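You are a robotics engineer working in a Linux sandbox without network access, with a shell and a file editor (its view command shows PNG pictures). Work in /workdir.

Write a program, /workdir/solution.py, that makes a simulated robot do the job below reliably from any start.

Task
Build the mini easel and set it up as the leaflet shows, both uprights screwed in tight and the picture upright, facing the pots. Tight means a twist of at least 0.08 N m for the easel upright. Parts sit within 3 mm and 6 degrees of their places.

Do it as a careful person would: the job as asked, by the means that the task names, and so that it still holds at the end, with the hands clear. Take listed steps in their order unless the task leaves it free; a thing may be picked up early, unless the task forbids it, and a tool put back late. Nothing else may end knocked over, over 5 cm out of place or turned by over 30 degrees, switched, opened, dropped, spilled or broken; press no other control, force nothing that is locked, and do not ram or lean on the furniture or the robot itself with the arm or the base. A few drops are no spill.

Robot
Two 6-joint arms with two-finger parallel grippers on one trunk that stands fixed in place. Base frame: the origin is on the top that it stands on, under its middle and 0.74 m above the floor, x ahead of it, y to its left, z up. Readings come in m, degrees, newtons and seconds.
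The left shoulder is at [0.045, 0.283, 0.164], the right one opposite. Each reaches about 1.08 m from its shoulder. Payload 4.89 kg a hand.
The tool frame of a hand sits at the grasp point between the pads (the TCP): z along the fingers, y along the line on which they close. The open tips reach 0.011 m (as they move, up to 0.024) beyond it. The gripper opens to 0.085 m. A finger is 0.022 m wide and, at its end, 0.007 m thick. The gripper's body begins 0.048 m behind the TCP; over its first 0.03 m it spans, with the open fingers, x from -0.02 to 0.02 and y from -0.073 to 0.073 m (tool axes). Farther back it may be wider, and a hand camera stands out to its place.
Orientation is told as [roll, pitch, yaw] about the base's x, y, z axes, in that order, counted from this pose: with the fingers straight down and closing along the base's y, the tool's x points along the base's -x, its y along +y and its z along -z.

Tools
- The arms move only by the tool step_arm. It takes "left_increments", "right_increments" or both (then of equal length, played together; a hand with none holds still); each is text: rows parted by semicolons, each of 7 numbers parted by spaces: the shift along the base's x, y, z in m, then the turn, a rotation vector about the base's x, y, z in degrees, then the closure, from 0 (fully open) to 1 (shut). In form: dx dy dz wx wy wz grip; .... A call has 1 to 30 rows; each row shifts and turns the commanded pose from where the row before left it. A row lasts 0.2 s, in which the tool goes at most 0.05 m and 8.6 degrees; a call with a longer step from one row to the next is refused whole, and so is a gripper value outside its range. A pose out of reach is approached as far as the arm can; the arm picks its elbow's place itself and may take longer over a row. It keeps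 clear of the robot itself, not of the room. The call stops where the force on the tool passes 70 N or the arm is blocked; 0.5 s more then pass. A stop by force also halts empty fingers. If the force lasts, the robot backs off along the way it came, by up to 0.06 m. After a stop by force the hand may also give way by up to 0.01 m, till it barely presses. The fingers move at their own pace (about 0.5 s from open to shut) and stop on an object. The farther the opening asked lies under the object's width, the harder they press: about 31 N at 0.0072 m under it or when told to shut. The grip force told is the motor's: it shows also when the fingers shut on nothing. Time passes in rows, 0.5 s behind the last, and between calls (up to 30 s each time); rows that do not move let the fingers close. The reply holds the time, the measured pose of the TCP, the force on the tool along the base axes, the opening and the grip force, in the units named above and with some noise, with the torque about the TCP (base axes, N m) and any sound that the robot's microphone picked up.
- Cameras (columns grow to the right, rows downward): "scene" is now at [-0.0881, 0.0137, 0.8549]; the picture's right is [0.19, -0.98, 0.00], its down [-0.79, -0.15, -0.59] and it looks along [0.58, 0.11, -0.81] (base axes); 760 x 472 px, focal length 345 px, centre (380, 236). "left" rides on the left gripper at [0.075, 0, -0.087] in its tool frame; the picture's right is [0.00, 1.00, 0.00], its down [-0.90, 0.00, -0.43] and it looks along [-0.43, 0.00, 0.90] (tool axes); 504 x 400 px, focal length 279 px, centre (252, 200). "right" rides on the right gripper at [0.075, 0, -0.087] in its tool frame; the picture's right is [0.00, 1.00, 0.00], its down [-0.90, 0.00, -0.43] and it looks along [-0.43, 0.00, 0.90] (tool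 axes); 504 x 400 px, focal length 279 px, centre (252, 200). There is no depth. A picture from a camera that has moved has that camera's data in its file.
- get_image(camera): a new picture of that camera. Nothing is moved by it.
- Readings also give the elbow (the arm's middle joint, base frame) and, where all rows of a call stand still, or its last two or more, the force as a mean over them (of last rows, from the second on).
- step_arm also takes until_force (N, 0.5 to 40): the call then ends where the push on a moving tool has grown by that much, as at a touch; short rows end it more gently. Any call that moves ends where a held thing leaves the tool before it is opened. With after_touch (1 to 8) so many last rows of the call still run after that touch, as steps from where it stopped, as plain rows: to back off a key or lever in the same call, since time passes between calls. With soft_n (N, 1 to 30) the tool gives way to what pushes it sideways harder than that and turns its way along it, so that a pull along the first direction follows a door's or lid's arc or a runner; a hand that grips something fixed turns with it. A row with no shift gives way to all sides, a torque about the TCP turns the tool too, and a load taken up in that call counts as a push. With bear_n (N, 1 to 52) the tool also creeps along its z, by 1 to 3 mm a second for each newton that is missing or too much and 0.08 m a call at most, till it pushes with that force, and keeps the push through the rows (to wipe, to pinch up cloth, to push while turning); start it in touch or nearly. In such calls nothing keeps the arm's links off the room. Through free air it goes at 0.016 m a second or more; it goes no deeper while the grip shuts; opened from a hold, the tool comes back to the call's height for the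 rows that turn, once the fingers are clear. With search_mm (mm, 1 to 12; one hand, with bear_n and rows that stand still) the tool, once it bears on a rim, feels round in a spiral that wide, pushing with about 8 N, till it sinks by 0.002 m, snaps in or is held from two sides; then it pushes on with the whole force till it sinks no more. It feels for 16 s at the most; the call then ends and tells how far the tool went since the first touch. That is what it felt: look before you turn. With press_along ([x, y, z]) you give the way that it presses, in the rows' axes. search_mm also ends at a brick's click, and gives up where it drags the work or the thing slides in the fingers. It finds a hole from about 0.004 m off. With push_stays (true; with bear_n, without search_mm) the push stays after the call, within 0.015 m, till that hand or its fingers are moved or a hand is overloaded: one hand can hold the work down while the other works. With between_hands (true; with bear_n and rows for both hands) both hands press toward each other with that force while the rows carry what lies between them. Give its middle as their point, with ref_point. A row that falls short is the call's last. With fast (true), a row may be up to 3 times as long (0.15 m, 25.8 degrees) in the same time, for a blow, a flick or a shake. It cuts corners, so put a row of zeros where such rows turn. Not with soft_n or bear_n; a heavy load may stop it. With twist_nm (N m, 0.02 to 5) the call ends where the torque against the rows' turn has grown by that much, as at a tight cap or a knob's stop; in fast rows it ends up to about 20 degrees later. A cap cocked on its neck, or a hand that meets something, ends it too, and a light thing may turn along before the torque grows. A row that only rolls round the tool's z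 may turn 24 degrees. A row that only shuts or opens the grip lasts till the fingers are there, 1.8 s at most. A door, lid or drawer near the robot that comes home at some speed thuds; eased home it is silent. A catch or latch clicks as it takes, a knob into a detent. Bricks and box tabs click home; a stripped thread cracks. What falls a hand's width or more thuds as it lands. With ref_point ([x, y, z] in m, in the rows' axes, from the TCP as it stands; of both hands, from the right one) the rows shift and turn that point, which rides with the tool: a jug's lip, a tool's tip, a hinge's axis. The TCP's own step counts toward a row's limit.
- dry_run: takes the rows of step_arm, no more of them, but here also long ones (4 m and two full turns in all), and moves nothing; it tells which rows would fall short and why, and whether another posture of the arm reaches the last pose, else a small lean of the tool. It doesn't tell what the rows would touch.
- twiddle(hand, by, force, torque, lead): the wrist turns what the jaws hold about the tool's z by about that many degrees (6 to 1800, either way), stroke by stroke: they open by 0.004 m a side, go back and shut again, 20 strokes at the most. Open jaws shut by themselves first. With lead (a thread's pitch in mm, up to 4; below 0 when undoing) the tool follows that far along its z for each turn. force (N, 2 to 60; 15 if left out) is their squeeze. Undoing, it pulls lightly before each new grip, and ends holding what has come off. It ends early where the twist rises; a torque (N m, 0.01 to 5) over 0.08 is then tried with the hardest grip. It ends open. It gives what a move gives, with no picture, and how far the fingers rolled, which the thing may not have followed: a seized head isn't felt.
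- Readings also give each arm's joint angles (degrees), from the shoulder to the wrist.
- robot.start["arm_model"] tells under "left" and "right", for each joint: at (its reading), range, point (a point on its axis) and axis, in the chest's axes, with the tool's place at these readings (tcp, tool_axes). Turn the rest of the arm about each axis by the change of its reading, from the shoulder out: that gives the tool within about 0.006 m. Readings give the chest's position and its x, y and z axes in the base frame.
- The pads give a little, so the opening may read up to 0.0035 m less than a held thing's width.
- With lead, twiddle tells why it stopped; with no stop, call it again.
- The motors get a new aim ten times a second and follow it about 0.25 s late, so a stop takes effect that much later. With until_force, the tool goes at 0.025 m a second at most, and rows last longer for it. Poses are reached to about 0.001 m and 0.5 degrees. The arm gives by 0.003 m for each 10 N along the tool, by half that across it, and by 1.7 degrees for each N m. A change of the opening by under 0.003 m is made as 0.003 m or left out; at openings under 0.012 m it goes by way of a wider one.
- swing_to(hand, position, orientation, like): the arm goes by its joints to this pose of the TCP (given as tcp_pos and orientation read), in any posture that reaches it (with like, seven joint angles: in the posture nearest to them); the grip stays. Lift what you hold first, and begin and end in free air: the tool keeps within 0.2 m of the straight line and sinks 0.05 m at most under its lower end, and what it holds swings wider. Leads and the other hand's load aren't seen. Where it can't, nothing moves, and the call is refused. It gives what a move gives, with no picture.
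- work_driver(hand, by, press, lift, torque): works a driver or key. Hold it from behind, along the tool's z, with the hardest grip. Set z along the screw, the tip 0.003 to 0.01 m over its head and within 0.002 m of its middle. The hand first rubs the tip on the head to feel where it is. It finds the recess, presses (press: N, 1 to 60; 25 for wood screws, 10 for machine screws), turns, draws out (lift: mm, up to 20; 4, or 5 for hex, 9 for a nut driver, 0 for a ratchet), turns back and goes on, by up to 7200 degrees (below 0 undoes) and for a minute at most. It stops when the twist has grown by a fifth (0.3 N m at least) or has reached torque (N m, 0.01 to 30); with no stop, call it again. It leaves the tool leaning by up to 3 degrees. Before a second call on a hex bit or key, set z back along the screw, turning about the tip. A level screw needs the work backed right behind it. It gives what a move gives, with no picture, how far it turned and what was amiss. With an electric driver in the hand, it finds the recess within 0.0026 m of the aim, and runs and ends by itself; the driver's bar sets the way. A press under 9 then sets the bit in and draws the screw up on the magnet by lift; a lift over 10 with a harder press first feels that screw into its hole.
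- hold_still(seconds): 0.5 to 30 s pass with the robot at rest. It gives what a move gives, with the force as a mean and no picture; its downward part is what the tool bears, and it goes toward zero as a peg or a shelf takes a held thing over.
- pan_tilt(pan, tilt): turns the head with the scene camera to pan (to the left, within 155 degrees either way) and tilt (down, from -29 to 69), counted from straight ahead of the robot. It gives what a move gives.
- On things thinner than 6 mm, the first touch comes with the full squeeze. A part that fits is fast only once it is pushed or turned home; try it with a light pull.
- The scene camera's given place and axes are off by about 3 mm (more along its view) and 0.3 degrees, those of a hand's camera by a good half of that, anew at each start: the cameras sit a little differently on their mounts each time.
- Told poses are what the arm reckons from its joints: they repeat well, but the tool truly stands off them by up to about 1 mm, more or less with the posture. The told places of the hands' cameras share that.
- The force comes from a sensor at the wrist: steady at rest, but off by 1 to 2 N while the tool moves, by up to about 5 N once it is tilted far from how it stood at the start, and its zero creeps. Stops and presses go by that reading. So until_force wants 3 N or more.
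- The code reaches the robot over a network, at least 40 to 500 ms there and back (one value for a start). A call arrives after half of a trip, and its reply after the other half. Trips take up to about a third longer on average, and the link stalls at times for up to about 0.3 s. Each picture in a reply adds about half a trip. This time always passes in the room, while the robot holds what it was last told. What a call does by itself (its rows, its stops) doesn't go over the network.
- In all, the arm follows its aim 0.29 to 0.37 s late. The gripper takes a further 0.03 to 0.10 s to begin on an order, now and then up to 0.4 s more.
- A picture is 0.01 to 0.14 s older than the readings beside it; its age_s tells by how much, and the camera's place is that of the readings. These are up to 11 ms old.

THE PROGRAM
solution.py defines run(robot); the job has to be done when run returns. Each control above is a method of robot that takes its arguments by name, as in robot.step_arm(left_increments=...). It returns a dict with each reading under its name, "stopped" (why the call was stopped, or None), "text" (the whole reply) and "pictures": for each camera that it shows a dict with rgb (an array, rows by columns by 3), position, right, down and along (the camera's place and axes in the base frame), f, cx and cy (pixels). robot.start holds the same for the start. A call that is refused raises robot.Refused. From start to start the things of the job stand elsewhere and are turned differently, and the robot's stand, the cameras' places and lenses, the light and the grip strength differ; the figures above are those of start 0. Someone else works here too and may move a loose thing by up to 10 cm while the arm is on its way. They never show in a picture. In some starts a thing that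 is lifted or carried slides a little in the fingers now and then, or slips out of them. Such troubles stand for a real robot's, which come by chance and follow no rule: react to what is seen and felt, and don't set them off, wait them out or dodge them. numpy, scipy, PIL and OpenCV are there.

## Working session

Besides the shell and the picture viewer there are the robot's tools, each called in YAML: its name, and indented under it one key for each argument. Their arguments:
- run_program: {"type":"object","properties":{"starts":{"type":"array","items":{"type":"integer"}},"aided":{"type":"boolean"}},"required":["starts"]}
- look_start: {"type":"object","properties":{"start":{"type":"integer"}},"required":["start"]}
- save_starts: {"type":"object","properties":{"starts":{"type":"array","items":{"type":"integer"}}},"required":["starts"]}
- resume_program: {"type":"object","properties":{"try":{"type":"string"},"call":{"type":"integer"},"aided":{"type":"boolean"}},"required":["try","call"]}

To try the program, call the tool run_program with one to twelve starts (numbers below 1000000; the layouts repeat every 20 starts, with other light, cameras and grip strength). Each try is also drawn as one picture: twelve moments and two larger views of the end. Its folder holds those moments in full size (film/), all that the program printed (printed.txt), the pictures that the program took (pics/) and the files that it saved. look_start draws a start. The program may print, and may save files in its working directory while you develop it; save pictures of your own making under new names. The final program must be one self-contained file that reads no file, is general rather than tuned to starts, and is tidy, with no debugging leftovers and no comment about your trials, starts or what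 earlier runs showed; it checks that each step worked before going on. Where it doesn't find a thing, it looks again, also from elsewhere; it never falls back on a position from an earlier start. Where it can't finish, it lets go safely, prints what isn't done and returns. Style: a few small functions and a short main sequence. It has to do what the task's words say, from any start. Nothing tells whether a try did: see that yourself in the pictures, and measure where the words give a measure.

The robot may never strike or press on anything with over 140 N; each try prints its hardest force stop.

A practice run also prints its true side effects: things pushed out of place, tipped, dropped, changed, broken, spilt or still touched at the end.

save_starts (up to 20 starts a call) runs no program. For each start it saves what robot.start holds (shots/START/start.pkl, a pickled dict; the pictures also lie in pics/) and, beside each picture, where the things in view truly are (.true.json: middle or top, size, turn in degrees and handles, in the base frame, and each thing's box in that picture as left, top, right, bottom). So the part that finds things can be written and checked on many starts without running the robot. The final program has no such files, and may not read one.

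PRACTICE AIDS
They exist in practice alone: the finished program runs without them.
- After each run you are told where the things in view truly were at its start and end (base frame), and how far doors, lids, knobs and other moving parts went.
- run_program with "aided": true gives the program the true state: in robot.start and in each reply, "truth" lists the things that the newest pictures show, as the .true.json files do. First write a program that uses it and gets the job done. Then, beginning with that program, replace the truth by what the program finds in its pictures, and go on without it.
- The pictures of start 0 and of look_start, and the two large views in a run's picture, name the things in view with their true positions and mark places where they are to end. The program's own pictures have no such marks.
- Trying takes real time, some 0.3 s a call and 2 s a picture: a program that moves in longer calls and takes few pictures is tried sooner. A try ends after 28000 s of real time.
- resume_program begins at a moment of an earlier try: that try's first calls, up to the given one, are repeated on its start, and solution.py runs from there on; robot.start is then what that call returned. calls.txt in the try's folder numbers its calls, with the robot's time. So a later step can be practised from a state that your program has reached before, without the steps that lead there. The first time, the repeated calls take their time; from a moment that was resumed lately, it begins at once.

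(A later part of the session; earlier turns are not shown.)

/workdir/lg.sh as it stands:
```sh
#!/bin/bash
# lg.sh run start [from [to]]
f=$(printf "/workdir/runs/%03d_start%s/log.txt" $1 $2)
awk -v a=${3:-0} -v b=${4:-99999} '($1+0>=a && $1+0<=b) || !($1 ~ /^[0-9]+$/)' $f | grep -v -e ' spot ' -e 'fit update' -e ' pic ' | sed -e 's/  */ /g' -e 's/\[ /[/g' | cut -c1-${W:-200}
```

run_program:
  starts: [4,0,13]
  aided: true

```text
start 4: the program ran to its end; ended at 377 s after 163 calls; force stops 0; side effects: te upright1 is still touched; picture: runs/016_start4/film.png
truly, at the start (base frame, m): easel base middle [0.444, 0.006, 0.013], turned 90.0 degrees; spacer collar middle [0.652, -0.008, 0.012], turned -45.0 degrees; spacer collar middle [0.621, -0.107, 0.012], turned 179.0 degrees; canvas ledge middle [0.515, -0.277, 0.035], turned -180.0 degrees; posy study canvas middle [0.444, 0.294, 0.074], turned 92.0 degrees; canvas clamp middle [0.695, 0.411, 0.011], turned 105.0 degrees; arched crest rail middle [0.587, 0.296, 0.037], turned -178.0 degrees; rinsing beaker middle [0.515, 0.368, 0.037], turned -117.0 degrees; paint tub middle [0.635, 0.128, 0.023], turned 67.0 degrees; easel upright middle [0.516, -0.391, 0.025], turned 90.0 degrees; easel upright middle [0.516, -0.343, 0.025], turned 90.0 degrees; canvas rest board middle [0.552, 0.298, 0.013], turned 92.0 degrees; upright rest board middle [0.515, -0.29, 0.013], turned 90.0 degrees; mini easel leaflet middle [0.213, -0.017, 0.133], turned 96.0 degrees
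truly, at the end (base frame, m): easel base middle [0.358, 0.13, 0.017], turned 41.0 degrees; spacer collar middle [0.652, -0.008, 0.012], turned -45.0 degrees; spacer collar middle [0.621, -0.107, 0.012], turned 179.0 degrees; canvas ledge middle [0.515, -0.277, 0.035], turned -180.0 degrees; posy study canvas middle [0.443, 0.318, 0.074], turned 92.0 degrees; canvas clamp middle [0.695, 0.411, 0.011], turned 105.0 degrees; arched crest rail middle [0.587, 0.296, 0.037], turned -178.0 degrees; rinsing beaker middle [0.515, 0.368, 0.037], turned -118.0 degrees; paint tub middle [0.635, 0.128, 0.023], turned 67.0 degrees; easel upright middle [0.516, -0.391, 0.025], turned 90.0 degrees; easel upright middle [0.472, 0.329, 0.297], turned 46.0 degrees; canvas rest board middle [0.552, 0.298, 0.013], turned 92.0 degrees; upright rest board middle [0.515, -0.29, 0.013], turned 90.0 degrees
install: the thread of the upright 1 does not catch
install: the upright 1 has moved in the fingers
Not done: upright 1, upright 2, collar 1, collar 2, ledge, canvas, clamp, crest, beaker, tub
calls 163 time 376.9 cpu 25

start 0: the program ran to its end; ended at 711 s after 380 calls; force stops 0; side effects: none; picture: runs/016_start0/film.png
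truly, at the start (base frame, m): easel base middle [0.508, 0.068, 0.013], turned -1.0 degrees; spacer collar middle [0.568, -0.069, 0.018], turned 71.0 degrees; spacer collar middle [0.506, -0.41, 0.012], turned 162.0 degrees; canvas ledge middle [0.506, -0.183, 0.035], turned 177.0 degrees; posy study canvas middle [0.432, 0.369, 0.074], turned 96.0 degrees; canvas clamp middle [0.606, 0.249, 0.015], turned -1.0 degrees; arched crest rail middle [0.574, 0.381, 0.037], turned -174.0 degrees; rinsing beaker middle [0.51, 0.458, 0.037], turned 96.0 degrees; paint tub middle [0.319, 0.494, 0.023], turned -36.0 degrees; easel upright middle [0.5, -0.297, 0.025], turned 87.0 degrees; easel upright middle [0.503, -0.249, 0.025], turned 87.0 degrees; mini easel leaflet middle [0.202, 0.144, 0.133], turned 96.0 degrees; upright rest board middle [0.505, -0.196, 0.013], turned 87.0 degrees; canvas rest board middle [0.539, 0.381, 0.013], turned 96.0 degrees
truly, at the end (base frame, m): easel base middle [0.5, 0.107, 0.013], turned 66.0 degrees; spacer collar middle [0.568, -0.069, 0.018], turned 71.0 degrees; spacer collar middle [0.506, -0.41, 0.012], turned 162.0 degrees; canvas ledge middle [0.506, -0.183, 0.035], turned 177.0 degrees; posy study canvas middle [0.432, 0.37, 0.074], turned 96.0 degrees; canvas clamp middle [0.603, 0.254, 0.014], turned -20.0 degrees; arched crest rail middle [0.574, 0.383, 0.037], turned -174.0 degrees; rinsing beaker middle [0.51, 0.459, 0.037], turned 96.0 degrees; paint tub middle [0.319, 0.494, 0.023], turned -36.0 degrees; easel upright middle [0.5, -0.297, 0.025], turned 87.0 degrees; easel upright middle [0.436, 0.075, 0.138], turned -177.0 degrees; canvas rest board middle [0.539, 0.382, 0.013], turned 96.0 degrees; upright rest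 board middle [0.505, -0.196, 0.013], turned 87.0 degrees
install: the thread of the upright 1 does not catch
install: the upright 1 does not get tight
install: the upright 1 is nowhere to be seen
install: the upright 1 is nowhere to be seen
install: the upright 1 is nowhere to be seen
Not done: upright 1, upright 2, collar 1, collar 2, ledge, canvas, clamp, crest, beaker, tub
calls 380 time 711.0 cpu 70

start 13: the program ran to its end; ended at 464 s after 161 calls; force stops 0; side effects: te upright0 is still touched; picture: runs/016_start13/film.png
truly, at the start (base frame, m): easel base middle [0.452, 0.034, 0.013], turned -99.0 degrees; spacer collar middle [0.621, 0.019, 0.012], turned 158.0 degrees; spacer collar middle [0.386, -0.208, 0.021], turned 76.0 degrees; canvas ledge middle [0.523, -0.283, 0.035], turned -169.0 degrees; posy study canvas middle [0.383, 0.313, 0.074], turned 94.0 degrees; canvas clamp middle [0.516, 0.505, 0.009], turned -77.0 degrees; arched crest rail middle [0.526, 0.32, 0.037], turned -176.0 degrees; rinsing beaker middle [0.447, 0.385, 0.037], turned -89.0 degrees; paint tub middle [0.592, 0.096, 0.023], turned -120.0 degrees; easel upright middle [0.546, -0.395, 0.025], turned 101.0 degrees; easel upright middle [0.537, -0.348, 0.025], turned 101.0 degrees; upright rest board middle [0.526, -0.296, 0.013], turned 101.0 degrees; canvas rest board middle [0.491, 0.321, 0.013], turned 94.0 degrees
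truly, at the end (base frame, m): easel base middle [0.543, 0.02, 0.013], turned -21.0 degrees; spacer collar middle [0.655, 0.081, 0.012], turned -179.0 degrees; spacer collar middle [0.386, -0.208, 0.021], turned 76.0 degrees; canvas ledge middle [0.524, -0.283, 0.035], turned -169.0 degrees; posy study canvas middle [0.383, 0.313, 0.074], turned 94.0 degrees; canvas clamp middle [0.516, 0.505, 0.009], turned -77.0 degrees; arched crest rail middle [0.526, 0.32, 0.037], turned -176.0 degrees; rinsing beaker middle [0.447, 0.385, 0.037], turned -89.0 degrees; paint tub middle [0.597, 0.106, 0.023], turned -122.0 degrees; easel upright middle [0.518, 0.331, 0.274], turned 26.0 degrees; easel upright middle [0.509, 0.082, 0.134], turned -160.0 degrees; upright rest board middle [0.526, -0.296, 0.013], turned 101.0 degrees; canvas rest board middle [0.491, 0.321, 0.013], turned 94.0 degrees
install: the upright 2 has moved in the fingers
Not done: upright 2, collar 1, collar 2, ledge, canvas, clamp, crest, beaker, tub
calls 161 time 463.8 cpu 13
```

```bash
cd /workdir && W=230 ./lg.sh 16 4 28 85
```

```text
 28 74.4 step r close_in<fetch 9 {'until_force': 6} [513.9 -343.4 43.3] [-0.3 -0.2 0.2] F [0.1 -0.1 -0.5] op 34.5 
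 29 75.7 step r fingers<take<close_in<fetch 1 [513.9 -343.4 43.1] [-0.3 -0.2 -0.2] F [0.6 -0.2 -0.3] op 15.6 
 30 78.0 step r line<fetch 7 [513.2 -343.3 113.4] [-0.3 -0.2 -0.2] F [0.1 -0.1 -1. ] op 15.6 
 31 82.2 step r hand_over 16 [580.4 -80. 369.8] [0.4 45.1 -89.4] F [0.9 -1.8 -2.3] op 15.6 
 32 82.2 fit measure_hold upright 1 ['032_right'] 0.98 0.00 (582.0 -143.5 278.3) y89.6 l44.2 moved [0.6 0.6 -0.5 0.5 0.1 -0.1] err [0.2 -0.5 -0.7] 
 32 82.2 fit measure_hold upright 1 ['032_right'] 1.00 0.00 (582.0 -143.4 278.2) y89.6 l44.2 moved [0.1 0.1 -0.1 0. -0. 0. ] err [0.2 -0.5 -0.7] 
 33 85.6 step l hand_over 10 [579.9 47.3 473.8] [-42.8 -10.9 -10.9] F [0.4 1. -0.2] op 36.1 
 34 85.6 fit close_in upright 1 ['034_left'] 0.87 0.00 (581.5 -143.4 278.4) y89.6 l44.2 moved [-0.5 0. 0.1 -0. 0. -0. ] err [-0.3 0.5 -0.6] 
 34 85.6 fit close_in upright 1 ['034_left'] 0.87 0.00 (581.3 -143.3 278.5) y89.6 l44.2 moved [-0.2 0.1 0.2 -0. 0. -0. ] err [-0.4 0.7 -0.4] 
 35 87.5 step l line<close_in<hand_over 3 [580.8 36.2 460.8] [-43.3 -11. -10.7] F [0.7 1.2 0.5] op 36.1 
 36 91.0 step l close_in<hand_over 10 {'until_force': 6} [579.6 5. 431.1] [-43.3 -11. -10.7] F [0.5 1. 0.3] op 36.1 
 37 92.4 step l fingers<take<close_in<hand_over 1 [579.7 5.1 431.1] [-43.3 -11.1 -10.7] F [1.3 1.6 0.9] op 16.1 
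 38 93.7 step r fingers<release<hand_over 1 [580.5 -80.3 369.6] [0.4 45.1 -89.4] F [0.8 -2.1 -1.8] op 39.6 
 39 95.8 step r line<hand_over 6 [580.4 -129.5 418.6] [0.4 45.1 -89.4] F [1.2 -1.6 -1.9] op 39.6 
 40 99.8 step r park<aim 15 [541.7 -330.3 378.6] [0.2 11.8 -0.3] F [0.3 0.5 -0.5] op 39.6 
 41 104.0 step l aim<screw_in 16 [519.2 -49.8 297. ] [-0.2 0. 75.3] F [0.4 0. 0.8] op 16.1 
 42 104.0 fit measure_hold upright 1 ['042_left'] 0.87 0.00 (519.1 -49.9 84.2) y-179.7 l0.0 moved [-0.1 0.7 0. 0.2 -0. 0. ] err [0. 0.1 0.7] 
 42 104.0 fit measure_hold upright 1 ['042_left'] 0.87 0.00 (519.1 -49.9 84.3) y-179.7 l0.0 moved [-0. -0. 0.1 0. 0. 0. ] err [-0. 0.1 0.8] 
 42 104.0 fit measure_easel base ['042_left'] 0.99 0.97 (443.6 5.7 0.2) y90.1 l0.0 moved [-1.2 -0.2 -0. -0. 0. 0. ] err [-0.4 -0.3 0.2] 
 42 104.0 fit measure_easel base ['042_left'] 0.99 0.97 (443.5 5.7 0.1) y90.1 l0.0 moved [-0. 0. -0. -0. 0. -0.] err [-0.5 -0.3 0.1] 
 43 106.6 step l aim<screw_in 6 [399.7 -49.3 260.9] [-0.1 0. 74.8] F [0.2 -0.2 0.7] op 16.1 
 44 106.6 fit measure_hold upright 1 ['044_left'] 0.79 0.00 (398.9 -49.3 48.5) y179.8 l0.1 moved [-0.3 -0. 0.3 -0.1 0.1 -0. ] err [0.1 -0.2 -0. ] 
 44 106.6 fit measure_hold upright 1 ['044_left'] 0.88 0.00 (398.8 -49.3 48.5) y179.8 l0.2 moved [-0.1 0. 0. -0. 0. 0. ] err [0. -0.2 -0. ] 
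 44 106.6 fit measure_easel base ['042_left', '044_left'] 0.99 0.98 (443.4 5.9 0.0) y90.1 l0.0 moved [-0.1 0.2 -0.1 0. 0. 0. ] err [-0.6 -0.1 0. ] 
 44 106.6 fit measure_easel base ['042_left', '044_left'] 0.99 0.98 (443.4 5.9 -0.0) y90.1 l0.0 moved [-0. 0. -0.1 0. 0. 0. ] err [-0.6 -0.1 -0. ] 
 45 108.8 step l line<settle<aim<screw_in 3 [398.5 -49.2 253.2] [0. 0. 75.3] F [0.3 -0.7 0.7] op 16.1 
 46 109.9 step l line<settle<aim<screw_in 1 [398.5 -49.2 253.2] [-0.5 -0.1 74.8] F [0.1 -0.3 0.9] op 16.1 
 47 111.0 step l line<settle<aim<screw_in 1 [399.2 -50.1 253.4] [0. 0. 75.3] F [0. 0.1 0.7] op 16.1 
 48 112.1 step l line<settle<screw_in 1 [399.2 -49.1 250.7] [-0.5 -0.1 74.8] F [0.2 0. 0.9] op 16.1 
 49 113.2 step l line<settle<screw_in 1 [398.5 -49.8 250.2] [0. 0. 75.3] F [0.3 -0.4 0.6] op 16.1 
 50 114.4 step l line<settle<screw_in 1 [399.3 -49.7 250.3] [-0.3 -0.5 75. ] F [0.3 -0.2 0.2] op 16.1 
 51 115.6 hold l start_thread<screw_in 1 {'seconds': 0.5} [399.2 -49.7 250.4] [-0.2 -0.4 75. ] F [0.3 -0.2 0.6] op 16.1 
 51 115.6 hold r start_thread<screw_in 1 {'seconds': 0.5} [541.8 -330.1 378.5] [0.2 11.8 -0.4] F [0.6 0.3 -0.6] op 39.6 
 52 118.2 step l line<start_thread<screw_in 11 {'until_force': 4} [399. -50. 244.1] [-0.2 -0.4 75. ] F [-0.5 -0.5 1.8] op 16.1 stopped in row 10 (left hand): the force on the tool changed by as much as was asked; the commanded pos
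 53 125.2 step l start_thread<screw_in 30 {'bear_n': 4} [398.4 -48.2 244.1] [-0.1 -0.3 -164.8] F [-3.6 -2.7 3.4] op 16.1 
 54 126.9 step l line<start_thread<screw_in 4 [399.2 -47.6 244.6] [0.1 -0.5 -165. ] F [-1.5 -2.8 0.4] op 16.1 
 55 128.1 hold l start_thread<screw_in 1 {'seconds': 0.5} [399.2 -47.5 244.6] [0. -0.5 -165. ] F [-1.3 -2.7 0.4] op 16.1 
 55 128.1 hold r start_thread<screw_in 1 {'seconds': 0.5} [541.8 -330.1 378.5] [0.2 11.8 -0.4] F [0.4 0.6 -0.6] op 39.6 
 56 130.8 step l line<start_thread<screw_in 4 [398.7 -47.5 251.2] [-0.2 0. -165. ] F [0.4 -0.3 -0.1] op 16.1 
 57 137.7 step l start_thread<screw_in 30 [399.5 -51.1 251.7] [-0.5 -0.1 46.2] F [0.6 0.3 0.3] op 16.1 
 58 139.6 step l start_thread<screw_in 5 [398.4 -49.6 252.6] [-0.1 -0.5 74.9] F [0. -3.6 -0.1] op 16.1 
 59 140.9 step l line<settle<screw_in 1 [400.7 -50.6 251.5] [-0.5 -0.3 75.2] F [-0.5 -5.2 2.6] op 16.1 
 60 142.2 step l line<settle<screw_in 1 [400.4 -48.8 248.7] [-0.2 -0.2 75. ] F [0.1 -2.8 0.5] op 16.1 
 61 143.3 step l line<settle<screw_in 1 [400.1 -48.9 248.7] [-0.1 -0.1 75. ] F [0. -1.2 0.3] op 16.1 
 62 144.5 hold l start_thread<screw_in 1 {'seconds': 0.5} [400.2 -48.9 248.6] [-0.1 -0.1 74.9] F [0.1 -1. 0.5] op 16.1 
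 62 144.5 hold r start_thread<screw_in 1 {'seconds': 0.5} [541.8 -330.1 378.5] [0.2 11.8 -0.4] F [0.6 0.3 -0.7] op 39.6 
 63 146.5 step l line<start_thread<screw_in 9 {'until_force': 4} [399.9 -50.7 246.7] [-0.2 0.1 74.9] F [-0.5 -3.1 -0.2] op 16.1 stopped in row 6 (left hand): the force on the tool changed by as much as was asked; the commanded pos
 64 153.5 step l start_thread<screw_in 30 {'bear_n': 4} [398.7 -50.1 243.8] [0.1 -0.2 -164.7] F [-3.1 -2.6 4.2] op 15.6 
 65 155.2 step l line<start_thread<screw_in 4 [399.2 -49.6 244.2] [0.2 -0.3 -164.8] F [-0.6 -3.1 0. ] op 15.6 
 66 156.4 hold l start_thread<screw_in 1 {'seconds': 0.5} [399.2 -49.6 244.2] [0.2 -0.3 -164.8] F [-0.9 -3.2 0. ] op 15.6 
 66 156.4 hold r start_thread<screw_in 1 {'seconds': 0.5} [541.8 -330.1 378.5] [0.2 11.8 -0.4] F [0.5 0.4 -0.7] op 39.6 
 67 157.9 step l line<start_thread<screw_in 3 [398.9 -49.1 248.2] [0.1 -0.1 -164.8] F [-0.2 -0.5 0.6] op 15.6 
 68 164.9 step l start_thread<screw_in 30 [398.5 -49.6 248.4] [-0.5 0.4 52.2] F [0.1 0.1 0.4] op 15.6 
 69 166.6 step l start_thread<screw_in 4 [400. -49.5 249. ] [-0.3 -0.4 75.3] F [-0.3 -1. 0. ] op 15.6 
 70 167.7 step l line<settle<screw_in 1 [399.7 -47.3 250.4] [0.1 0. 74.9] F [-0.3 -1.3 0.2] op 15.6 
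 71 168.8 step l line<settle<screw_in 1 [399.7 -48.7 249.6] [-0.3 -0.3 75. ] F [-0.3 -0.3 0.3] op 15.6 
 72 170.0 step l line<settle<screw_in 1 [399.8 -48.5 250.3] [-0.3 -0.2 75. ] F [-0.3 0.1 0.3] op 15.6 
 73 171.2 hold l start_thread<screw_in 1 {'seconds': 0.5} [399.8 -48.5 250.3] [-0.3 -0.2 75. ] F [-0.2 0.1 0.3] op 15.6 
 73 171.2 hold r start_thread<screw_in 1 {'seconds': 0.5} [541.8 -330.1 378.5] [0.2 11.8 -0.4] F [0.3 0.6 -0.7] op 39.6 
 74 173.0 step l line<start_thread<screw_in 10 {'until_force': 4} [399.8 -49.3 249. ] [-0.4 0. 74.9] F [-0.6 -2.9 0.4] op 15.6 stopped in row 6 (left hand): the force on the tool changed by as much as was asked; the commanded pose
 75 180.0 step l start_thread<screw_in 30 {'bear_n': 4} [399.6 -48.8 244.7] [0. -0.3 -164.9] F [-3.1 -2. 4.4] op 15.6 
 76 181.7 step l line<start_thread<screw_in 4 [399.2 -48.2 245.2] [0.1 0. -164.7] F [0.1 -2.9 0.2] op 15.6 
 77 182.9 hold l start_thread<screw_in 1 {'seconds': 0.5} [399.2 -48.2 245.3] [0. 0.1 -164.7] F [0.1 -2.9 0. ] op 15.6 
 77 182.9 hold r start_thread<screw_in 1 {'seconds': 0.5} [541.8 -330.1 378.5] [0.2 11.8 -0.4] F [0.5 0.6 -0.6] op 39.6 
 78 184.7 step l line<start_thread<screw_in 4 [400.1 -47.8 248.7] [0.2 -0.6 -164.7] F [0. -0.1 -0.2] op 15.6 
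 79 191.6 step l start_thread<screw_in 30 [400.5 -48.4 252.2] [-0.7 0.2 52.2] F [0.1 0. -0.1] op 15.6 
 80 193.3 step l start_thread<screw_in 4 [399.6 -48.9 251.1] [-0.3 -0.2 75.1] F [0.1 -3.6 0.2] op 15.6 
 81 194.4 step l line<settle<screw_in 1 [398.4 -48.4 251.2] [-0.3 -0.1 75.1] F [0.4 -3.3 -0.2] op 15.6 
 82 195.6 step l line<settle<screw_in 1 [398.3 -48.6 251. ] [-0.4 -0.1 75.1] F [0.3 -4.3 0.3] op 15.6 
 83 196.9 step l line<settle<screw_in 1 [397.7 -48.4 250.6] [0. -0.1 75.2] F [-0.4 -4.9 1. ] op 15.6 
 84 198.1 hold l start_thread<screw_in 1 {'seconds': 0.5} [397.6 -48.3 250.4] [0.1 -0.2 75.3] F [-0.1 -4.7 0.6] op 15.6 
 84 198.1 hold r start_thread<screw_in 1 {'seconds': 0.5} [541.8 -330.1 378.5] [0.2 11.8 -0.4] F [0.3 0.5 -0.7] op 39.6 
 85 199.9 step l line<start_thread<screw_in 11 {'until_force': 4} [397.7 -47.8 247.6] [0.2 -0.3 75.3] F [0.6 0. 0.3] op 15.6 stopped in row 5 (left hand): the force on the tool changed by as much as was asked; the commanded pose n
```

```bash
cd /workdir && W=260 ./lg.sh 16 13 34 161 | grep -v refine
```

```text
 35 91.6 step r fetch 18 [533.1 -349.2 113.1] [0.1 -0.1 11.1] F [-0.5 0. -0.6] op 34.0 
 36 91.6 fit close_in upright 1 ['036_right'] 0.98 0.00 (640.1 -327.8 24.8) y-169.3 l90.0 moved [-1.2 0.2 -0. -0. 0. 0. ] err [-2.4 -0.3 -0.2] 
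 36 91.6 fit close_in upright 1 ['036_right'] 0.98 0.00 (640.1 -327.8 24.8) y-169.2 l90.0 moved [-0. -0. -0. -0. 0. 0.] err [-2.5 -0.3 -0.2] 
 37 93.5 step r line<close_in<fetch 3 [531.8 -348.8 92. ] [0.1 -0.1 11.1] F [0. -1. 0.] op 34.0 
 38 97.0 step r close_in<fetch 9 {'until_force': 6} [531.8 -349.2 43.8] [0.1 -0.1 11.1] F [-0.7 -1.2 -0.4] op 34.0 
 39 98.3 step r fingers<take<close_in<fetch 1 [531.8 -349.1 43.7] [-0.5 -0.1 11.1] F [-0.4 -1.3 -1.2] op 15.6 
 40 100.6 step r line<fetch 7 [531.9 -348.8 113.5] [0.1 0.3 11.1] F [-0.8 0. -0.7] op 15.6 
 41 105.0 step r hand_over 17 [579.4 -80. 370.3] [-0.9 45. -90.5] F [-0.1 -0.1 -0.8] op 15.6 
 42 105.0 fit measure_hold upright 1 ['042_right'] 0.98 0.00 (578.2 -144.1 278.4) y90.1 l44.8 moved [-0.6 0.4 -0.4 0.1 -0. 0.1] err [-0.2 1.6 0.8] 
 42 105.0 fit measure_hold upright 1 ['042_right'] 0.99 0.00 (578.1 -143.8 278.2) y90.1 l44.6 moved [-0.1 0.3 -0.3 0.2 0. -0. ] err [-0.3 1.7 0.7] 
 43 108.4 step l hand_over 10 [579.6 48.2 472.5] [-43.3 -9.9 -10.8] F [1.7 -0.3 -1.3] op 36.0 
 44 108.4 fit close_in upright 1 ['044_left'] 0.77 0.00 (578.5 -144.2 278.7) y90.1 l44.6 moved [0.5 -0.4 0.5 -0. -0. 0. ] err [0.2 2.3 1.2] 
 44 108.4 fit close_in upright 1 ['044_left'] 0.80 0.00 (578.8 -144.4 278.6) y90.1 l44.6 moved [0.2 -0.2 -0. -0. -0. 0. ] err [0.4 2.1 1.1] 
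 45 110.3 step l line<close_in<hand_over 3 [579.6 35.6 460.2] [-43.8 -10.1 -10.6] F [1.8 -0.5 -1. ] op 36.0 
 46 113.8 step l close_in<hand_over 10 {'until_force': 6} [579.8 5.5 430. ] [-43.8 -10.1 -11.1] F [1.6 -0.4 -1.2] op 36.0 
 47 115.1 step l fingers<take<close_in<hand_over 1 [579.8 5.6 430.2] [-43.9 -10.1 -11.1] F [1.5 -0.6 0. ] op 16.0 
 48 116.4 step r fingers<release<hand_over 1 [579.5 -80.1 370.1] [-0.2 45. -90. ] F [-0.8 -0.3 -0.4] op 39.6 
 49 118.5 step r line<hand_over 6 [580.4 -129.6 419.5] [-0.1 45. -90. ] F [-0.5 0.4 -0.3] op 39.6 
 50 122.5 step r park<aim 15 [541.4 -329.7 378.8] [-0.3 12. -0.4] F [0.4 -0.6 0.4] op 39.6 
 51 127.0 step l aim<screw_in 18 [623.2 81. 366. ] [-0.3 -0.1 95.7] F [0.1 0. 0.1] op 16.0 
 52 127.0 fit measure_hold upright 1 ['052_left'] 1.00 0.00 (624.4 82.0 151.3) y-159.3 l0.7 moved [0.8 -0.3 -1.5 0.4 -0.1 -0. ] err [0.1 -1.3 0.8] 
 52 127.0 fit measure_hold upright 1 ['052_left'] 1.00 0.00 (624.6 82.2 150.8) y-159.3 l0.7 moved [0.2 0.2 -0.4 -0. -0. 0. ] err [0.2 -1.1 0.3] 
 52 127.0 fit measure_easel base ['052_left'] 0.97 0.95 (451.2 33.1 -0.3) y-98.8 l0.0 moved [0.2 -0.8 -0. -0. -0. -0. ] err [-0.8 -0.9 -0.3] 
 52 127.0 fit measure_easel base ['052_left'] 0.97 0.95 (451.2 33.1 -0.3) y-98.8 l0.0 moved [-0. 0. -0. -0. -0. 0.] err [-0.8 -0.9 -0.3] 
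 53 129.7 step l aim<screw_in 6 [503.3 81.8 262.7] [-0.2 0.4 96.3] F [0.4 0.4 -0.2] op 16.0 
 54 129.7 fit measure_hold upright 1 ['054_left'] 0.69 0.00 (504.5 81.6 47.7) y-158.6 l0.2 moved [-0. 0.5 0.2 0. -0. 0. ] err [0.2 -0.8 0.2] 
 54 129.7 fit measure_hold upright 1 ['054_left'] 0.71 0.00 (504.5 81.6 47.7) y-158.6 l0.2 moved [0. 0. -0. -0. 0. 0.] err [0.2 -0.8 0.2] 
 54 129.7 fit measure_easel base ['052_left', '054_left'] 0.96 0.93 (451.5 33.2 -0.2) y-98.8 l0.0 moved [0.4 0.1 0.1 0. 0. -0. ] err [-0.5 -0.8 -0.2] 
 54 129.7 fit measure_easel base ['052_left', '054_left'] 0.96 0.93 (451.6 33.2 -0.2) y-98.8 l0.0 moved [0. -0. 0.1 0. 0. 0. ] err [-0.4 -0.8 -0.2] 
 55 131.8 step l line<settle<aim<screw_in 3 [503.7 81.3 255.9] [0.4 0.8 96.3] F [0.3 0.2 0.5] op 16.0 
 56 132.9 step l line<settle<aim<screw_in 1 [503.8 81.5 255.9] [-0.2 0.4 96.3] F [0.1 0.3 0.1] op 16.0 
 57 134.0 step l line<settle<aim<screw_in 1 [503.9 81.7 256.4] [-0.2 0.8 95.8] F [0.4 -0.2 -0.1] op 16.0 
 58 135.1 step l line<settle<screw_in 1 [503.8 81.6 253.1] [0.3 0.3 96.3] F [-0.1 -0.1 0. ] op 16.0 
 59 136.2 step l line<settle<screw_in 1 [503.9 81.7 252.9] [-0.2 0.9 96.3] F [0. 0. 0.3] op 16.0 
 60 137.3 step l line<settle<screw_in 1 [503.9 81.5 252.7] [-0.2 0.4 96.3] F [0.2 0.2 0.3] op 16.0 
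 61 138.5 hold l start_thread<screw_in 1 {'seconds': 0.5} [504. 81.6 252.7] [-0.2 0.4 96.3] F [0.2 0.2 0.5] op 16.0 
 61 138.5 hold r start_thread<screw_in 1 {'seconds': 0.5} [541.5 -329.7 378.8] [-0.3 12. -0.5] F [0.1 -0.3 0.5] op 39.6 
 62 140.9 step l line<start_thread<screw_in 10 {'until_force': 4} [504.5 81.6 246.8] [0.2 0.3 96.3] F [0.3 0.1 0.4] op 16.0 stopped in row 8 (left hand): the force on the tool changed by as much as was asked; the commanded pose now lies on the row's line, as f
 63 147.8 step l start_thread<screw_in 30 {'bear_n': 4} [504.1 81.5 246. ] [0.3 0.5 -144. ] F [0.1 0. 5. ] op 16.0 
 64 150.4 step l line<start_thread<screw_in 4 [503.9 81.5 246.3] [0.3 0.5 -143.9] F [-0.3 -0.5 -0.1] op 16.0 
 65 151.7 hold l start_thread<screw_in 1 {'seconds': 0.5} [504. 81.5 246.4] [0.3 0.5 -143.9] F [-0.3 -0.6 -0.1] op 16.0 
 65 151.7 hold r start_thread<screw_in 1 {'seconds': 0.5} [541.5 -329.7 378.8] [-0.3 12. -0.5] F [0.5 -0.5 0.3] op 39.6 
 66 153.3 step l line<start_thread<screw_in 4 [503.9 81.3 252.6] [0.3 0.6 -143.9] F [-0.3 -0.5 -0.3] op 16.0 
 67 160.2 step l start_thread<screw_in 30 [504. 81.6 253.3] [-0.2 0.3 66.9] F [0.1 0.5 0. ] op 16.0 
 68 162.2 step l start_thread<screw_in 5 [504.2 82. 252.9] [-0.2 0.4 96.3] F [0.2 0.7 -0.2] op 16.0 
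 69 163.3 step l line<settle<screw_in 1 [505.5 81.6 253.2] [-0.2 0.3 96.3] F [0.5 1.2 -0.1] op 16.0 
 70 164.4 step l line<settle<screw_in 1 [505.3 82. 253. ] [-0.2 0.6 96.3] F [0.3 0.9 -0.2] op 16.0 
 71 165.5 step l line<settle<screw_in 1 [505.5 81.3 253.4] [0.1 0.5 95.8] F [0.5 1.9 -0.4] op 16.0 
 72 166.7 hold l start_thread<screw_in 1 {'seconds': 0.5} [505.5 81.3 253.4] [0.1 0.5 95.8] F [0.8 2. -0.4] op 16.0 
 72 166.7 hold r start_thread<screw_in 1 {'seconds': 0.5} [541.5 -329.7 378.8] [-0.3 12. -0.5] F [0.5 -0.6 0.4] op 39.6 
 73 168.3 step l line<start_thread<screw_in 11 {'until_force': 4} [505.9 81.6 252.7] [0. 0.5 95.9] F [0.6 3.6 0.3] op 16.0 stopped in row 5 (left hand): the force on the tool changed by as much as was asked; the commanded pose now lies on the row's line, as fa
 74 175.4 step l start_thread<screw_in 30 {'bear_n': 4} [505.7 80. 246.5] [0.1 1. -143.9] F [1.4 4.7 1.7] op 16.0 
 75 177.2 step l line<start_thread<screw_in 4 [505.6 79.5 247.4] [0. 1.2 -144. ] F [0.8 1.2 0. ] op 16.0 
 76 178.4 hold l start_thread<screw_in 1 {'seconds': 0.5} [505.7 79.5 247.4] [0.1 1.1 -144. ] F [0.9 1. -0.1] op 16.0 
 76 178.4 hold r start_thread<screw_in 1 {'seconds': 0.5} [541.5 -329.7 378.8] [-0.3 12. -0.5] F [0.5 -0.7 0.3] op 39.6 
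 77 180.1 step l line<start_thread<screw_in 4 [505.1 79.3 252.5] [-0.1 1.2 -144. ] F [-0.2 -0.1 -0.4] op 16.0 
 78 187.0 step l start_thread<screw_in 30 [505.4 82.7 253. ] [0.7 -0.1 73.4] F [0. 0.4 0. ] op 15.6 
 79 188.7 step l start_thread<screw_in 4 [505.3 81.1 254.2] [-0.2 0.5 95.9] F [0. 2.1 -0.4] op 15.6 
 80 189.8 step l line<settle<screw_in 1 [504.3 83.4 252.5] [-0.2 0.7 95.9] F [0. 1.3 -0.1] op 15.6 
 81 190.9 step l line<settle<screw_in 1 [504.3 82.9 252.8] [0.2 0.5 96.4] F [0.4 2.3 -0.3] op 15.6 
 82 192.0 step l line<settle<screw_in 1 [505.6 82.9 252.8] [0. 0.6 96.4] F [0.5 1.1 0.2] op 15.6 
 83 193.2 hold l start_thread<screw_in 1 {'seconds': 0.5} [505.4 82.9 252.7] [-0.2 0.7 96.4] F [0.5 0.7 0.3] op 15.6 
 83 193.2 hold r start_thread<screw_in 1 {'seconds': 0.5} [541.5 -329.7 378.8] [-0.3 12. -0.5] F [0.6 -0.4 0.9] op 39.6 
 84 194.9 step l line<start_thread<screw_in 10 {'until_force': 4} [505.2 83.8 251.9] [-0.2 0.5 96.4] F [0.2 3.1 -0.3] op 15.6 stopped in row 5 (left hand): the force on the tool changed by as much as was asked; the commanded pose now lies on the row's line, as
 85 201.9 step l start_thread<screw_in 30 {'bear_n': 4} [507.1 81.4 246.8] [-0.1 1. -144.1] F [1.5 5.4 4. ] op 15.6 
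 86 203.6 step l line<start_thread<screw_in 4 [506.5 80.8 247.2] [-0.2 1.1 -144.1] F [0.6 2.9 -0.3] op 15.6 
 87 204.8 hold l start_thread<screw_in 1 {'seconds': 0.5} [506.5 80.8 247.2] [-0.2 1.1 -144.1] F [0.6 2.9 0.2] op 15.6 
 87 204.8 hold r start_thread<screw_in 1 {'seconds': 0.5} [541.5 -329.7 378.8] [-0.3 12. -0.5] F [0.4 -0.5 0.5] op 39.6 
 88 207.4 step l line<start_thread<screw_in 4 [506.8 80.9 252.2] [0. 0.9 -144.1] F [0.2 0. -0.2] op 15.6 
 89 214.3 step l start_thread<screw_in 30 [507. 83.4 252.8] [0.4 0.3 67.3] F [-0.3 0.4 0.2] op 15.6 
 90 216.2 step l start_thread<screw_in 5 [506.1 83.7 252.8] [-0.1 0.5 96.7] F [0.3 0.5 -0.1] op 15.6 
 91 217.3 step l line<settle<screw_in 1 [503.1 82.5 253.6] [-0.3 0.3 96.2] F [0.3 0.7 0.1] op 15.6 
 92 218.4 step l line<settle<screw_in 1 [503.3 83.2 253.1] [0.2 0.6 96.2] F [0.1 1.9 0.1] op 15.6 
 93 219.5 step l line<settle<screw_in 1 [503.2 83.1 253.1] [0.2 0.6 96.2] F [0.1 2.2 0.1] op 15.6 
 94 220.7 hold l start_thread<screw_in 1 {'seconds': 0.5} [503.2 83.1 253.1] [0.2 0.6 96.2] F [0. 2.2 -0.1] op 15.6 
 94 220.7 hold r start_thread<screw_in 1 {'seconds': 0.5} [541.5 -329.7 378.8] [-0.3 12. -0.5] F [0.7 -0.6 0.6] op 39.6 
 95 222.5 step l line<start_thread<screw_in 11 {'until_force': 4} [503.2 83.7 251.5] [0.1 0.7 96.2] F [0.2 2.1 0. ] op 15.6 stopped in row 5 (left hand): the force on the tool changed by as much as was asked; the commanded pose now lies on the row's line, as f
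 96 229.4 step l start_thread<screw_in 30 {'bear_n': 4} [502.7 80. 247.7] [-0.1 1.2 -143.9] F [4.5 1. 3.7] op 15.6 
 97 231.1 step l line<start_thread<screw_in 4 [502.4 80.1 247.7] [-0.1 1.1 -144.1] F [2.7 0.7 -0.2] op 15.6 
 98 232.3 hold l start_thread<screw_in 1 {'seconds': 0.5} [502.4 80.1 247.7] [-0.1 1. -144.1] F [2.8 0.6 0. ] op 15.6 
 98 232.3 hold r start_thread<screw_in 1 {'seconds': 0.5} [541.5 -329.7 378.8] [-0.3 12. -0.5] F [0.5 -0.5 0.8] op 39.6 
 99 234.0 step l line<start_thread<screw_in 4 [502.5 79.9 251.5] [-0.4 1.1 -144.1] F [-0.1 -0.8 0. ] op 15.6 
100 240.9 step l start_thread<screw_in 30 [501.9 83.2 252.1] [0.3 0.6 67.4] F [0.4 1. 0.2] op 15.6 
101 242.8 step l start_thread<screw_in 5 [503.2 83. 253.1] [0.4 0.6 96.2] F [0.3 0. -0.2] op 15.6 
102 243.9 step l line<settle<screw_in 1 [502.2 82.4 253.6] [-0.2 0.5 96.2] F [0.3 2.2 0. ] op 15.6 
103 245.0 step l line<settle<screw_in 1 [502.4 82.1 253.7] [-0.2 0.4 96.2] F [0. 3.6 -0.2] op 15.6 
104 246.1 step l line<settle<screw_in 1 [502.7 81.3 253.4] [0.1 0.7 96.2] F [-0.1 4.5 0.3] op 15.6 
105 247.3 hold l start_thread<screw_in 1 {'seconds': 0.5} [502.8 81.3 253.3] [0.2 0.7 96.2] F [0. 4.2 0.2] op 15.6 
105 247.3 hold r start_thread<screw_in 1 {'seconds': 0.5} [541.5 -329.7 378.8] [-0.3 12. -0.5] F [0.7 -0.7 0.9] op 39.6 
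106 248.9 step l line<start_thread<screw_in 11 {'until_force': 4} [502.9 81. 251.2] [0.2 0.9 96.2] F [0.3 -0.1 0. ] op 15.6 stopped in row 5 (left hand): the force on the tool changed by as much as was asked; the commanded pose now lies on the row's line, as f
107 255.8 step l start_thread<screw_in 30 {'bear_n': 4} [501.6 77.1 248.6] [0.2 1. -143.9] F [5.1 0.3 2.5] op 15.6 
108 257.5 step l line<start_thread<screw_in 4 [500.9 77.1 248.6] [0.2 1.2 -144. ] F [2.8 0.3 -0.1] op 15.6 
109 258.8 hold l start_thread<screw_in 1 {'seconds': 0.5} [500.8 77.1 248.6] [0.2 1.1 -144. ] F [3. -0.2 -0.3] op 15.6 
109 258.8 hold r start_thread<screw_in 1 {'seconds': 0.5} [541.5 -329.7 378.8] [-0.3 12. -0.5] F [0.9 -0.3 0.5] op 39.6 
110 260.2 step l line<start_thread<screw_in 3 [500.6 77. 251.5] [0. 1. -144.] F [-0.2 -0.1 0. ] op 15.6 
111 267.1 step l start_thread<screw_in 30 [503.9 79.4 255.1] [0.4 0.2 67.1] F [0.5 -0.4 -0.3] op 15.6 
112 269.1 step l start_thread<screw_in 5 [502.7 81.6 253.2] [0. 0.8 96.3] F [0.2 0.3 -0.3] op 15.6 
113 270.1 step l line<settle<screw_in 1 [502.5 80.8 253.8] [0. 0.6 96.3] F [0. 1.8 -0.5] op 15.6 
114 271.2 step l line<settle<screw_in 1 [503.2 80.7 253.6] [0.1 0.5 96.3] F [-0.9 3.6 0.2] op 15.6 
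115 272.3 step l line<settle<screw_in 1 [503. 80.5 253.5] [-0.4 0.4 95.8] F [-1.4 4.1 1.3] op 15.6 
116 273.5 hold l start_thread<screw_in 1 {'seconds': 0.5} [503. 80.4 253.4] [-0.4 0.4 95.8] F [-1.5 3.8 1. ] op 15.6 
116 273.5 hold r start_thread<screw_in 1 {'seconds': 0.5} [541.5 -329.7 378.8] [-0.3 12. -0.5] F [0.8 -0.8 1. ] op 39.6 
117 275.1 step l line<start_thread<screw_in 11 {'until_force': 4} [503.1 79.6 251.2] [-0.4 0.6 95.8] F [0.4 -0.2 0.1] op 15.6 stopped in row 4 (left hand): the force on the tool changed by as much as was asked; the commanded pose now lies on the row's line, as
118 282.0 step l start_thread<screw_in 30 {'bear_n': 4} [506.8 76.9 247.5] [-0.1 0.9 -144.1] F [2.6 3.2 4.3] op 15.6 
119 283.7 step l line<start_thread<screw_in 4 [505.8 75.9 248.3] [-0.2 1.1 -144. ] F [1.9 1.4 0.1] op 15.6 
120 284.9 hold l start_thread<screw_in 1 {'seconds': 0.5} [505.7 75.9 248.3] [-0.2 1. -144. ] F [1.9 1.1 0.1] op 15.6 
120 284.9 hold r start_thread<screw_in 1 {'seconds': 0.5} [541.5 -329.7 378.8] [-0.3 12. -0.5] F [0.9 -0.5 0.8] op 39.6 
121 286.6 step l line<start_thread<screw_in 4 [506.4 77.2 251.9] [-0.5 0.7 -144. ] F [0.2 0.2 -0.1] op 15.6 
122 293.5 step l start_thread<screw_in 30 [503.7 79.8 254.9] [0.2 0.3 73. ] F [0.4 -0.3 -0.4] op 15.6 
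123 295.2 step l start_thread<screw_in 4 [502.9 80.6 254.3] [-0.5 0.3 95.9] F [0.5 -0.9 -0.1] op 15.6 
124 296.3 step l line<settle<screw_in 1 [504.4 81.3 254. ] [0. 0.5 96.3] F [-1.6 2.4 -0.6] op 15.6 
125 297.4 step l line<settle<screw_in 1 [504.3 80.1 254.4] [0. 0.3 96.3] F [-2.6 4.5 2. ] op 15.6 
126 298.5 step l line<settle<screw_in 1 [505.4 81. 253.1] [0.1 0.7 96. ] F [-2.6 4.3 1.9] op 15.6 
127 299.7 hold l start_thread<screw_in 1 {'seconds': 0.5} [505.5 81. 253. ] [0.1 0.8 96. ] F [-2.7 3.9 1.8] op 15.6 
127 299.7 hold r start_thread<screw_in 1 {'seconds': 0.5} [541.5 -329.7 378.8] [-0.3 12. -0.5] F [0.7 -0.6 0.7] op 39.6 
128 301.5 step l line<start_thread<screw_in 11 {'until_force': 4} [505.7 80.5 249. ] [0. 1. 96.] F [-0.1 1.9 -0.1] op 15.6 stopped in row 5 (left hand): the force on the tool changed by as much as was asked; the commanded pose now lies on the row's line, as fa
129 308.5 step l start_thread<screw_in 30 {'bear_n': 4} [505.5 76.2 248.9] [-0.2 1.3 -143.8] F [4.3 2.9 4.6] op 15.6 
130 310.2 step l line<start_thread<screw_in 4 [504.3 75.8 249.1] [-0.2 1. -143.9] F [2.2 0.8 -0.4] op 15.6 
131 311.4 hold l start_thread<screw_in 1 {'seconds': 0.5} [504.2 75.8 249.1] [-0.2 0.9 -143.9] F [1.6 0.6 -0.1] op 15.6 
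131 311.4 hold r start_thread<screw_in 1 {'seconds': 0.5} [541.5 -329.7 378.8] [-0.3 12. -0.5] F [0.9 -0.2 0.7] op 39.6 
132 312.9 step l line<start_thread<screw_in 3 [505.1 75.7 249.7] [-0.3 1.3 -143.9] F [-0.5 0.3 -0.1] op 15.6 
133 374.1 twid l screw_in<<module> 1 {'by': 1080, 'lead': 1.25, 'torque': 0.12} [507.3 79.2 244.4] [-0.4 1.1 -174. ] F [0.2 0.3 -0.1] op 24.8 fingers rolled: 930.0 | strokes: 6
134 406.9 twid l screw_in<<module> 1 {'by': 1080, 'lead': 1.25, 'torque': 0.12} [508.1 81.5 243.1] [0.3 -0.9 -12.3] F [0. 0.1 -0.2] op 24.8 fingers rolled: 181.0 | strokes: 4 | stopped: the twist at the wrist rose to the torque asked for
135 409.0 step l line<screw_in 6 [507.9 81.5 303.1] [0.3 -0.9 -12.3] F [0.1 0.2 -0.1] op 29.6 
136 411.0 step l look<confirm 5 [480.1 80.5 311.4] [0.1 -15.2 -0.1] F [0.1 0.2 0. ] op 29.6 
137 411.0 fit confirm upright 1 ['137_left'] 0.60 0.00 (504.5 81.0 25.8) y-98.8 l0.1 moved [0.1 0.3 0. -0.1 0.1 -0. ] err [-4.3 -0.8 -0.7] 
138 414.1 step l park<look 9 [541.2 329.9 377.9] [-0.1 12. -0.1] F [0.4 -0.4 0.1] op 29.6 
139 416.6 step r look<measure 8 [523.5 -384.9 200.4] [0.1 -15. -30.1] F [1.1 0. 0.4] op 39.6 
141 420.0 step r look<measure 10 [658.6 -462.1 143.8] [-0.2 40.1 -29.9] F [0.3 -0.7 0.7] op 39.6 
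143 424.0 step r fetch 10 [542.2 -395.8 112.2] [0.2 0. 10.9] F [0.8 -0.9 -0.1] op 34.4 
144 424.0 fit close_in upright 2 ['144_right'] 0.98 0.00 (649.7 -374.8 24.5) y11.8 l90.0 moved [0.1 -0. -0. -0. 0. -0. ] err [-1.8 -0.3 -0.5] 
144 424.0 fit close_in upright 2 ['144_right'] 0.98 0.00 (649.7 -374.8 24.5) y11.8 l90.0 moved [-0. -0. -0. -0. 0. -0.] err [-1.8 -0.3 -0.5] 
145 425.9 step r line<close_in<fetch 3 [541.6 -395.8 91.9] [0.2 0.1 10.9] F [1.2 -1. 0.5] op 34.4 
146 429.5 step r close_in<fetch 9 {'until_force': 6} [542.1 -395.9 43. ] [-0.1 -0.3 11.2] F [0.1 -0.9 -0.2] op 34.4 
147 430.8 step r fingers<take<close_in<fetch 1 [542.1 -395.9 42.8] [-0.1 -0.3 11.2] F [0.4 -0.8 0.1] op 15.6 
148 433.1 step r line<fetch 7 [541.8 -395.9 113.3] [-0.2 0. 11.2] F [0.1 -1.1 -0.6] op 15.6 
149 437.4 step r hand_over 17 [579.4 -79.7 370.2] [-0.1 44.8 -90.1] F [-0.2 -1.1 -0.7] op 15.6 
150 437.4 fit measure_hold upright 2 ['150_right'] 0.96 0.00 (578.6 -143.7 279.2) y90.0 l44.8 moved [-0.5 0.5 -0.4 0.1 -0.1 0.2] err [-0.2 1.1 0.5] 
150 437.4 fit measure_hold upright 2 ['150_right'] 0.95 0.00 (578.6 -143.2 278.8) y90.0 l44.6 moved [-0. 0.5 -0.4 0.2 -0. 0. ] err [-0.3 1.3 0.3] 
151 440.7 step l hand_over 10 [578.8 48.9 473.3] [-43.4 -10.2 -11.2] F [1.7 -0.3 -1.5] op 36.8 
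152 440.7 fit close_in upright 2 ['152_left'] 0.77 0.00 (579.1 -143.8 279.8) y90.0 l44.6 moved [0.6 -0.6 1. 0. -0. 0. ] err [0.3 1.7 1.3] 
152 440.7 fit close_in upright 2 ['152_left'] 0.77 0.00 (579.3 -143.9 279.8) y90.0 l44.6 moved [0.2 -0.1 0. -0. -0. 0. ] err [0.4 1.6 1.3] 
153 442.6 step l line<close_in<hand_over 3 [579.1 36.3 461.3] [-43.5 -10.3 -10.6] F [1.5 -0.5 -1.2] op 36.4 
154 446.1 step l close_in<hand_over 10 {'until_force': 6} [580.3 5.3 431.7] [-43.9 -10.8 -10.6] F [1.8 -0.7 -1.2] op 36.8 
155 447.4 step l fingers<take<close_in<hand_over 1 [579.8 5.5 431.8] [-43.9 -10.8 -11. ] F [2. -0.5 -0.7] op 16.0 
156 448.8 step r fingers<release<hand_over 1 [579.4 -79.9 370. ] [-0.1 44.7 -90.1] F [-0.2 -1.1 0.1] op 39.6 
157 450.9 step r line<hand_over 6 [579.4 -128.9 419.7] [-0.1 44.7 -90. ] F [0.3 -0.4 -0.1] op 39.6 
158 455.0 step r park<aim 15 [541.6 -330.3 377.8] [0.2 12.3 0.1] F [0.1 -1. 0.7] op 39.6 
159 459.4 step l aim<screw_in 17 [608.3 -27.3 295.5] [-0.1 -0.2 81. ] F [0.4 0.4 0. ] op 16.0 
160 459.4 fit measure_hold upright 2 ['160_left'] 0.33 0.00 (607.1 -29.4 81.5) y-173.7 l0.2 moved [-0.1 -2. -0.9 -0.1 -0. 0. ] err [-1.6 -2.4 1. ] 
160 459.4 fit measure_hold upright 2 ['160_left'] 0.37 0.00 (607.3 -29.4 81.4) y-173.7 l0.1 moved [0.2 0. -0. 0.1 -0. 0. ] err [-1.4 -2.5 0.9] 
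160 459.4 TROUBLE the upright 2 has moved in the fingers
161 463.8 step l park 13 [541.4 329.9 378.4] [0.1 12. 0.1] F [0.9 -0.3 -0.1] op 16.0 
```

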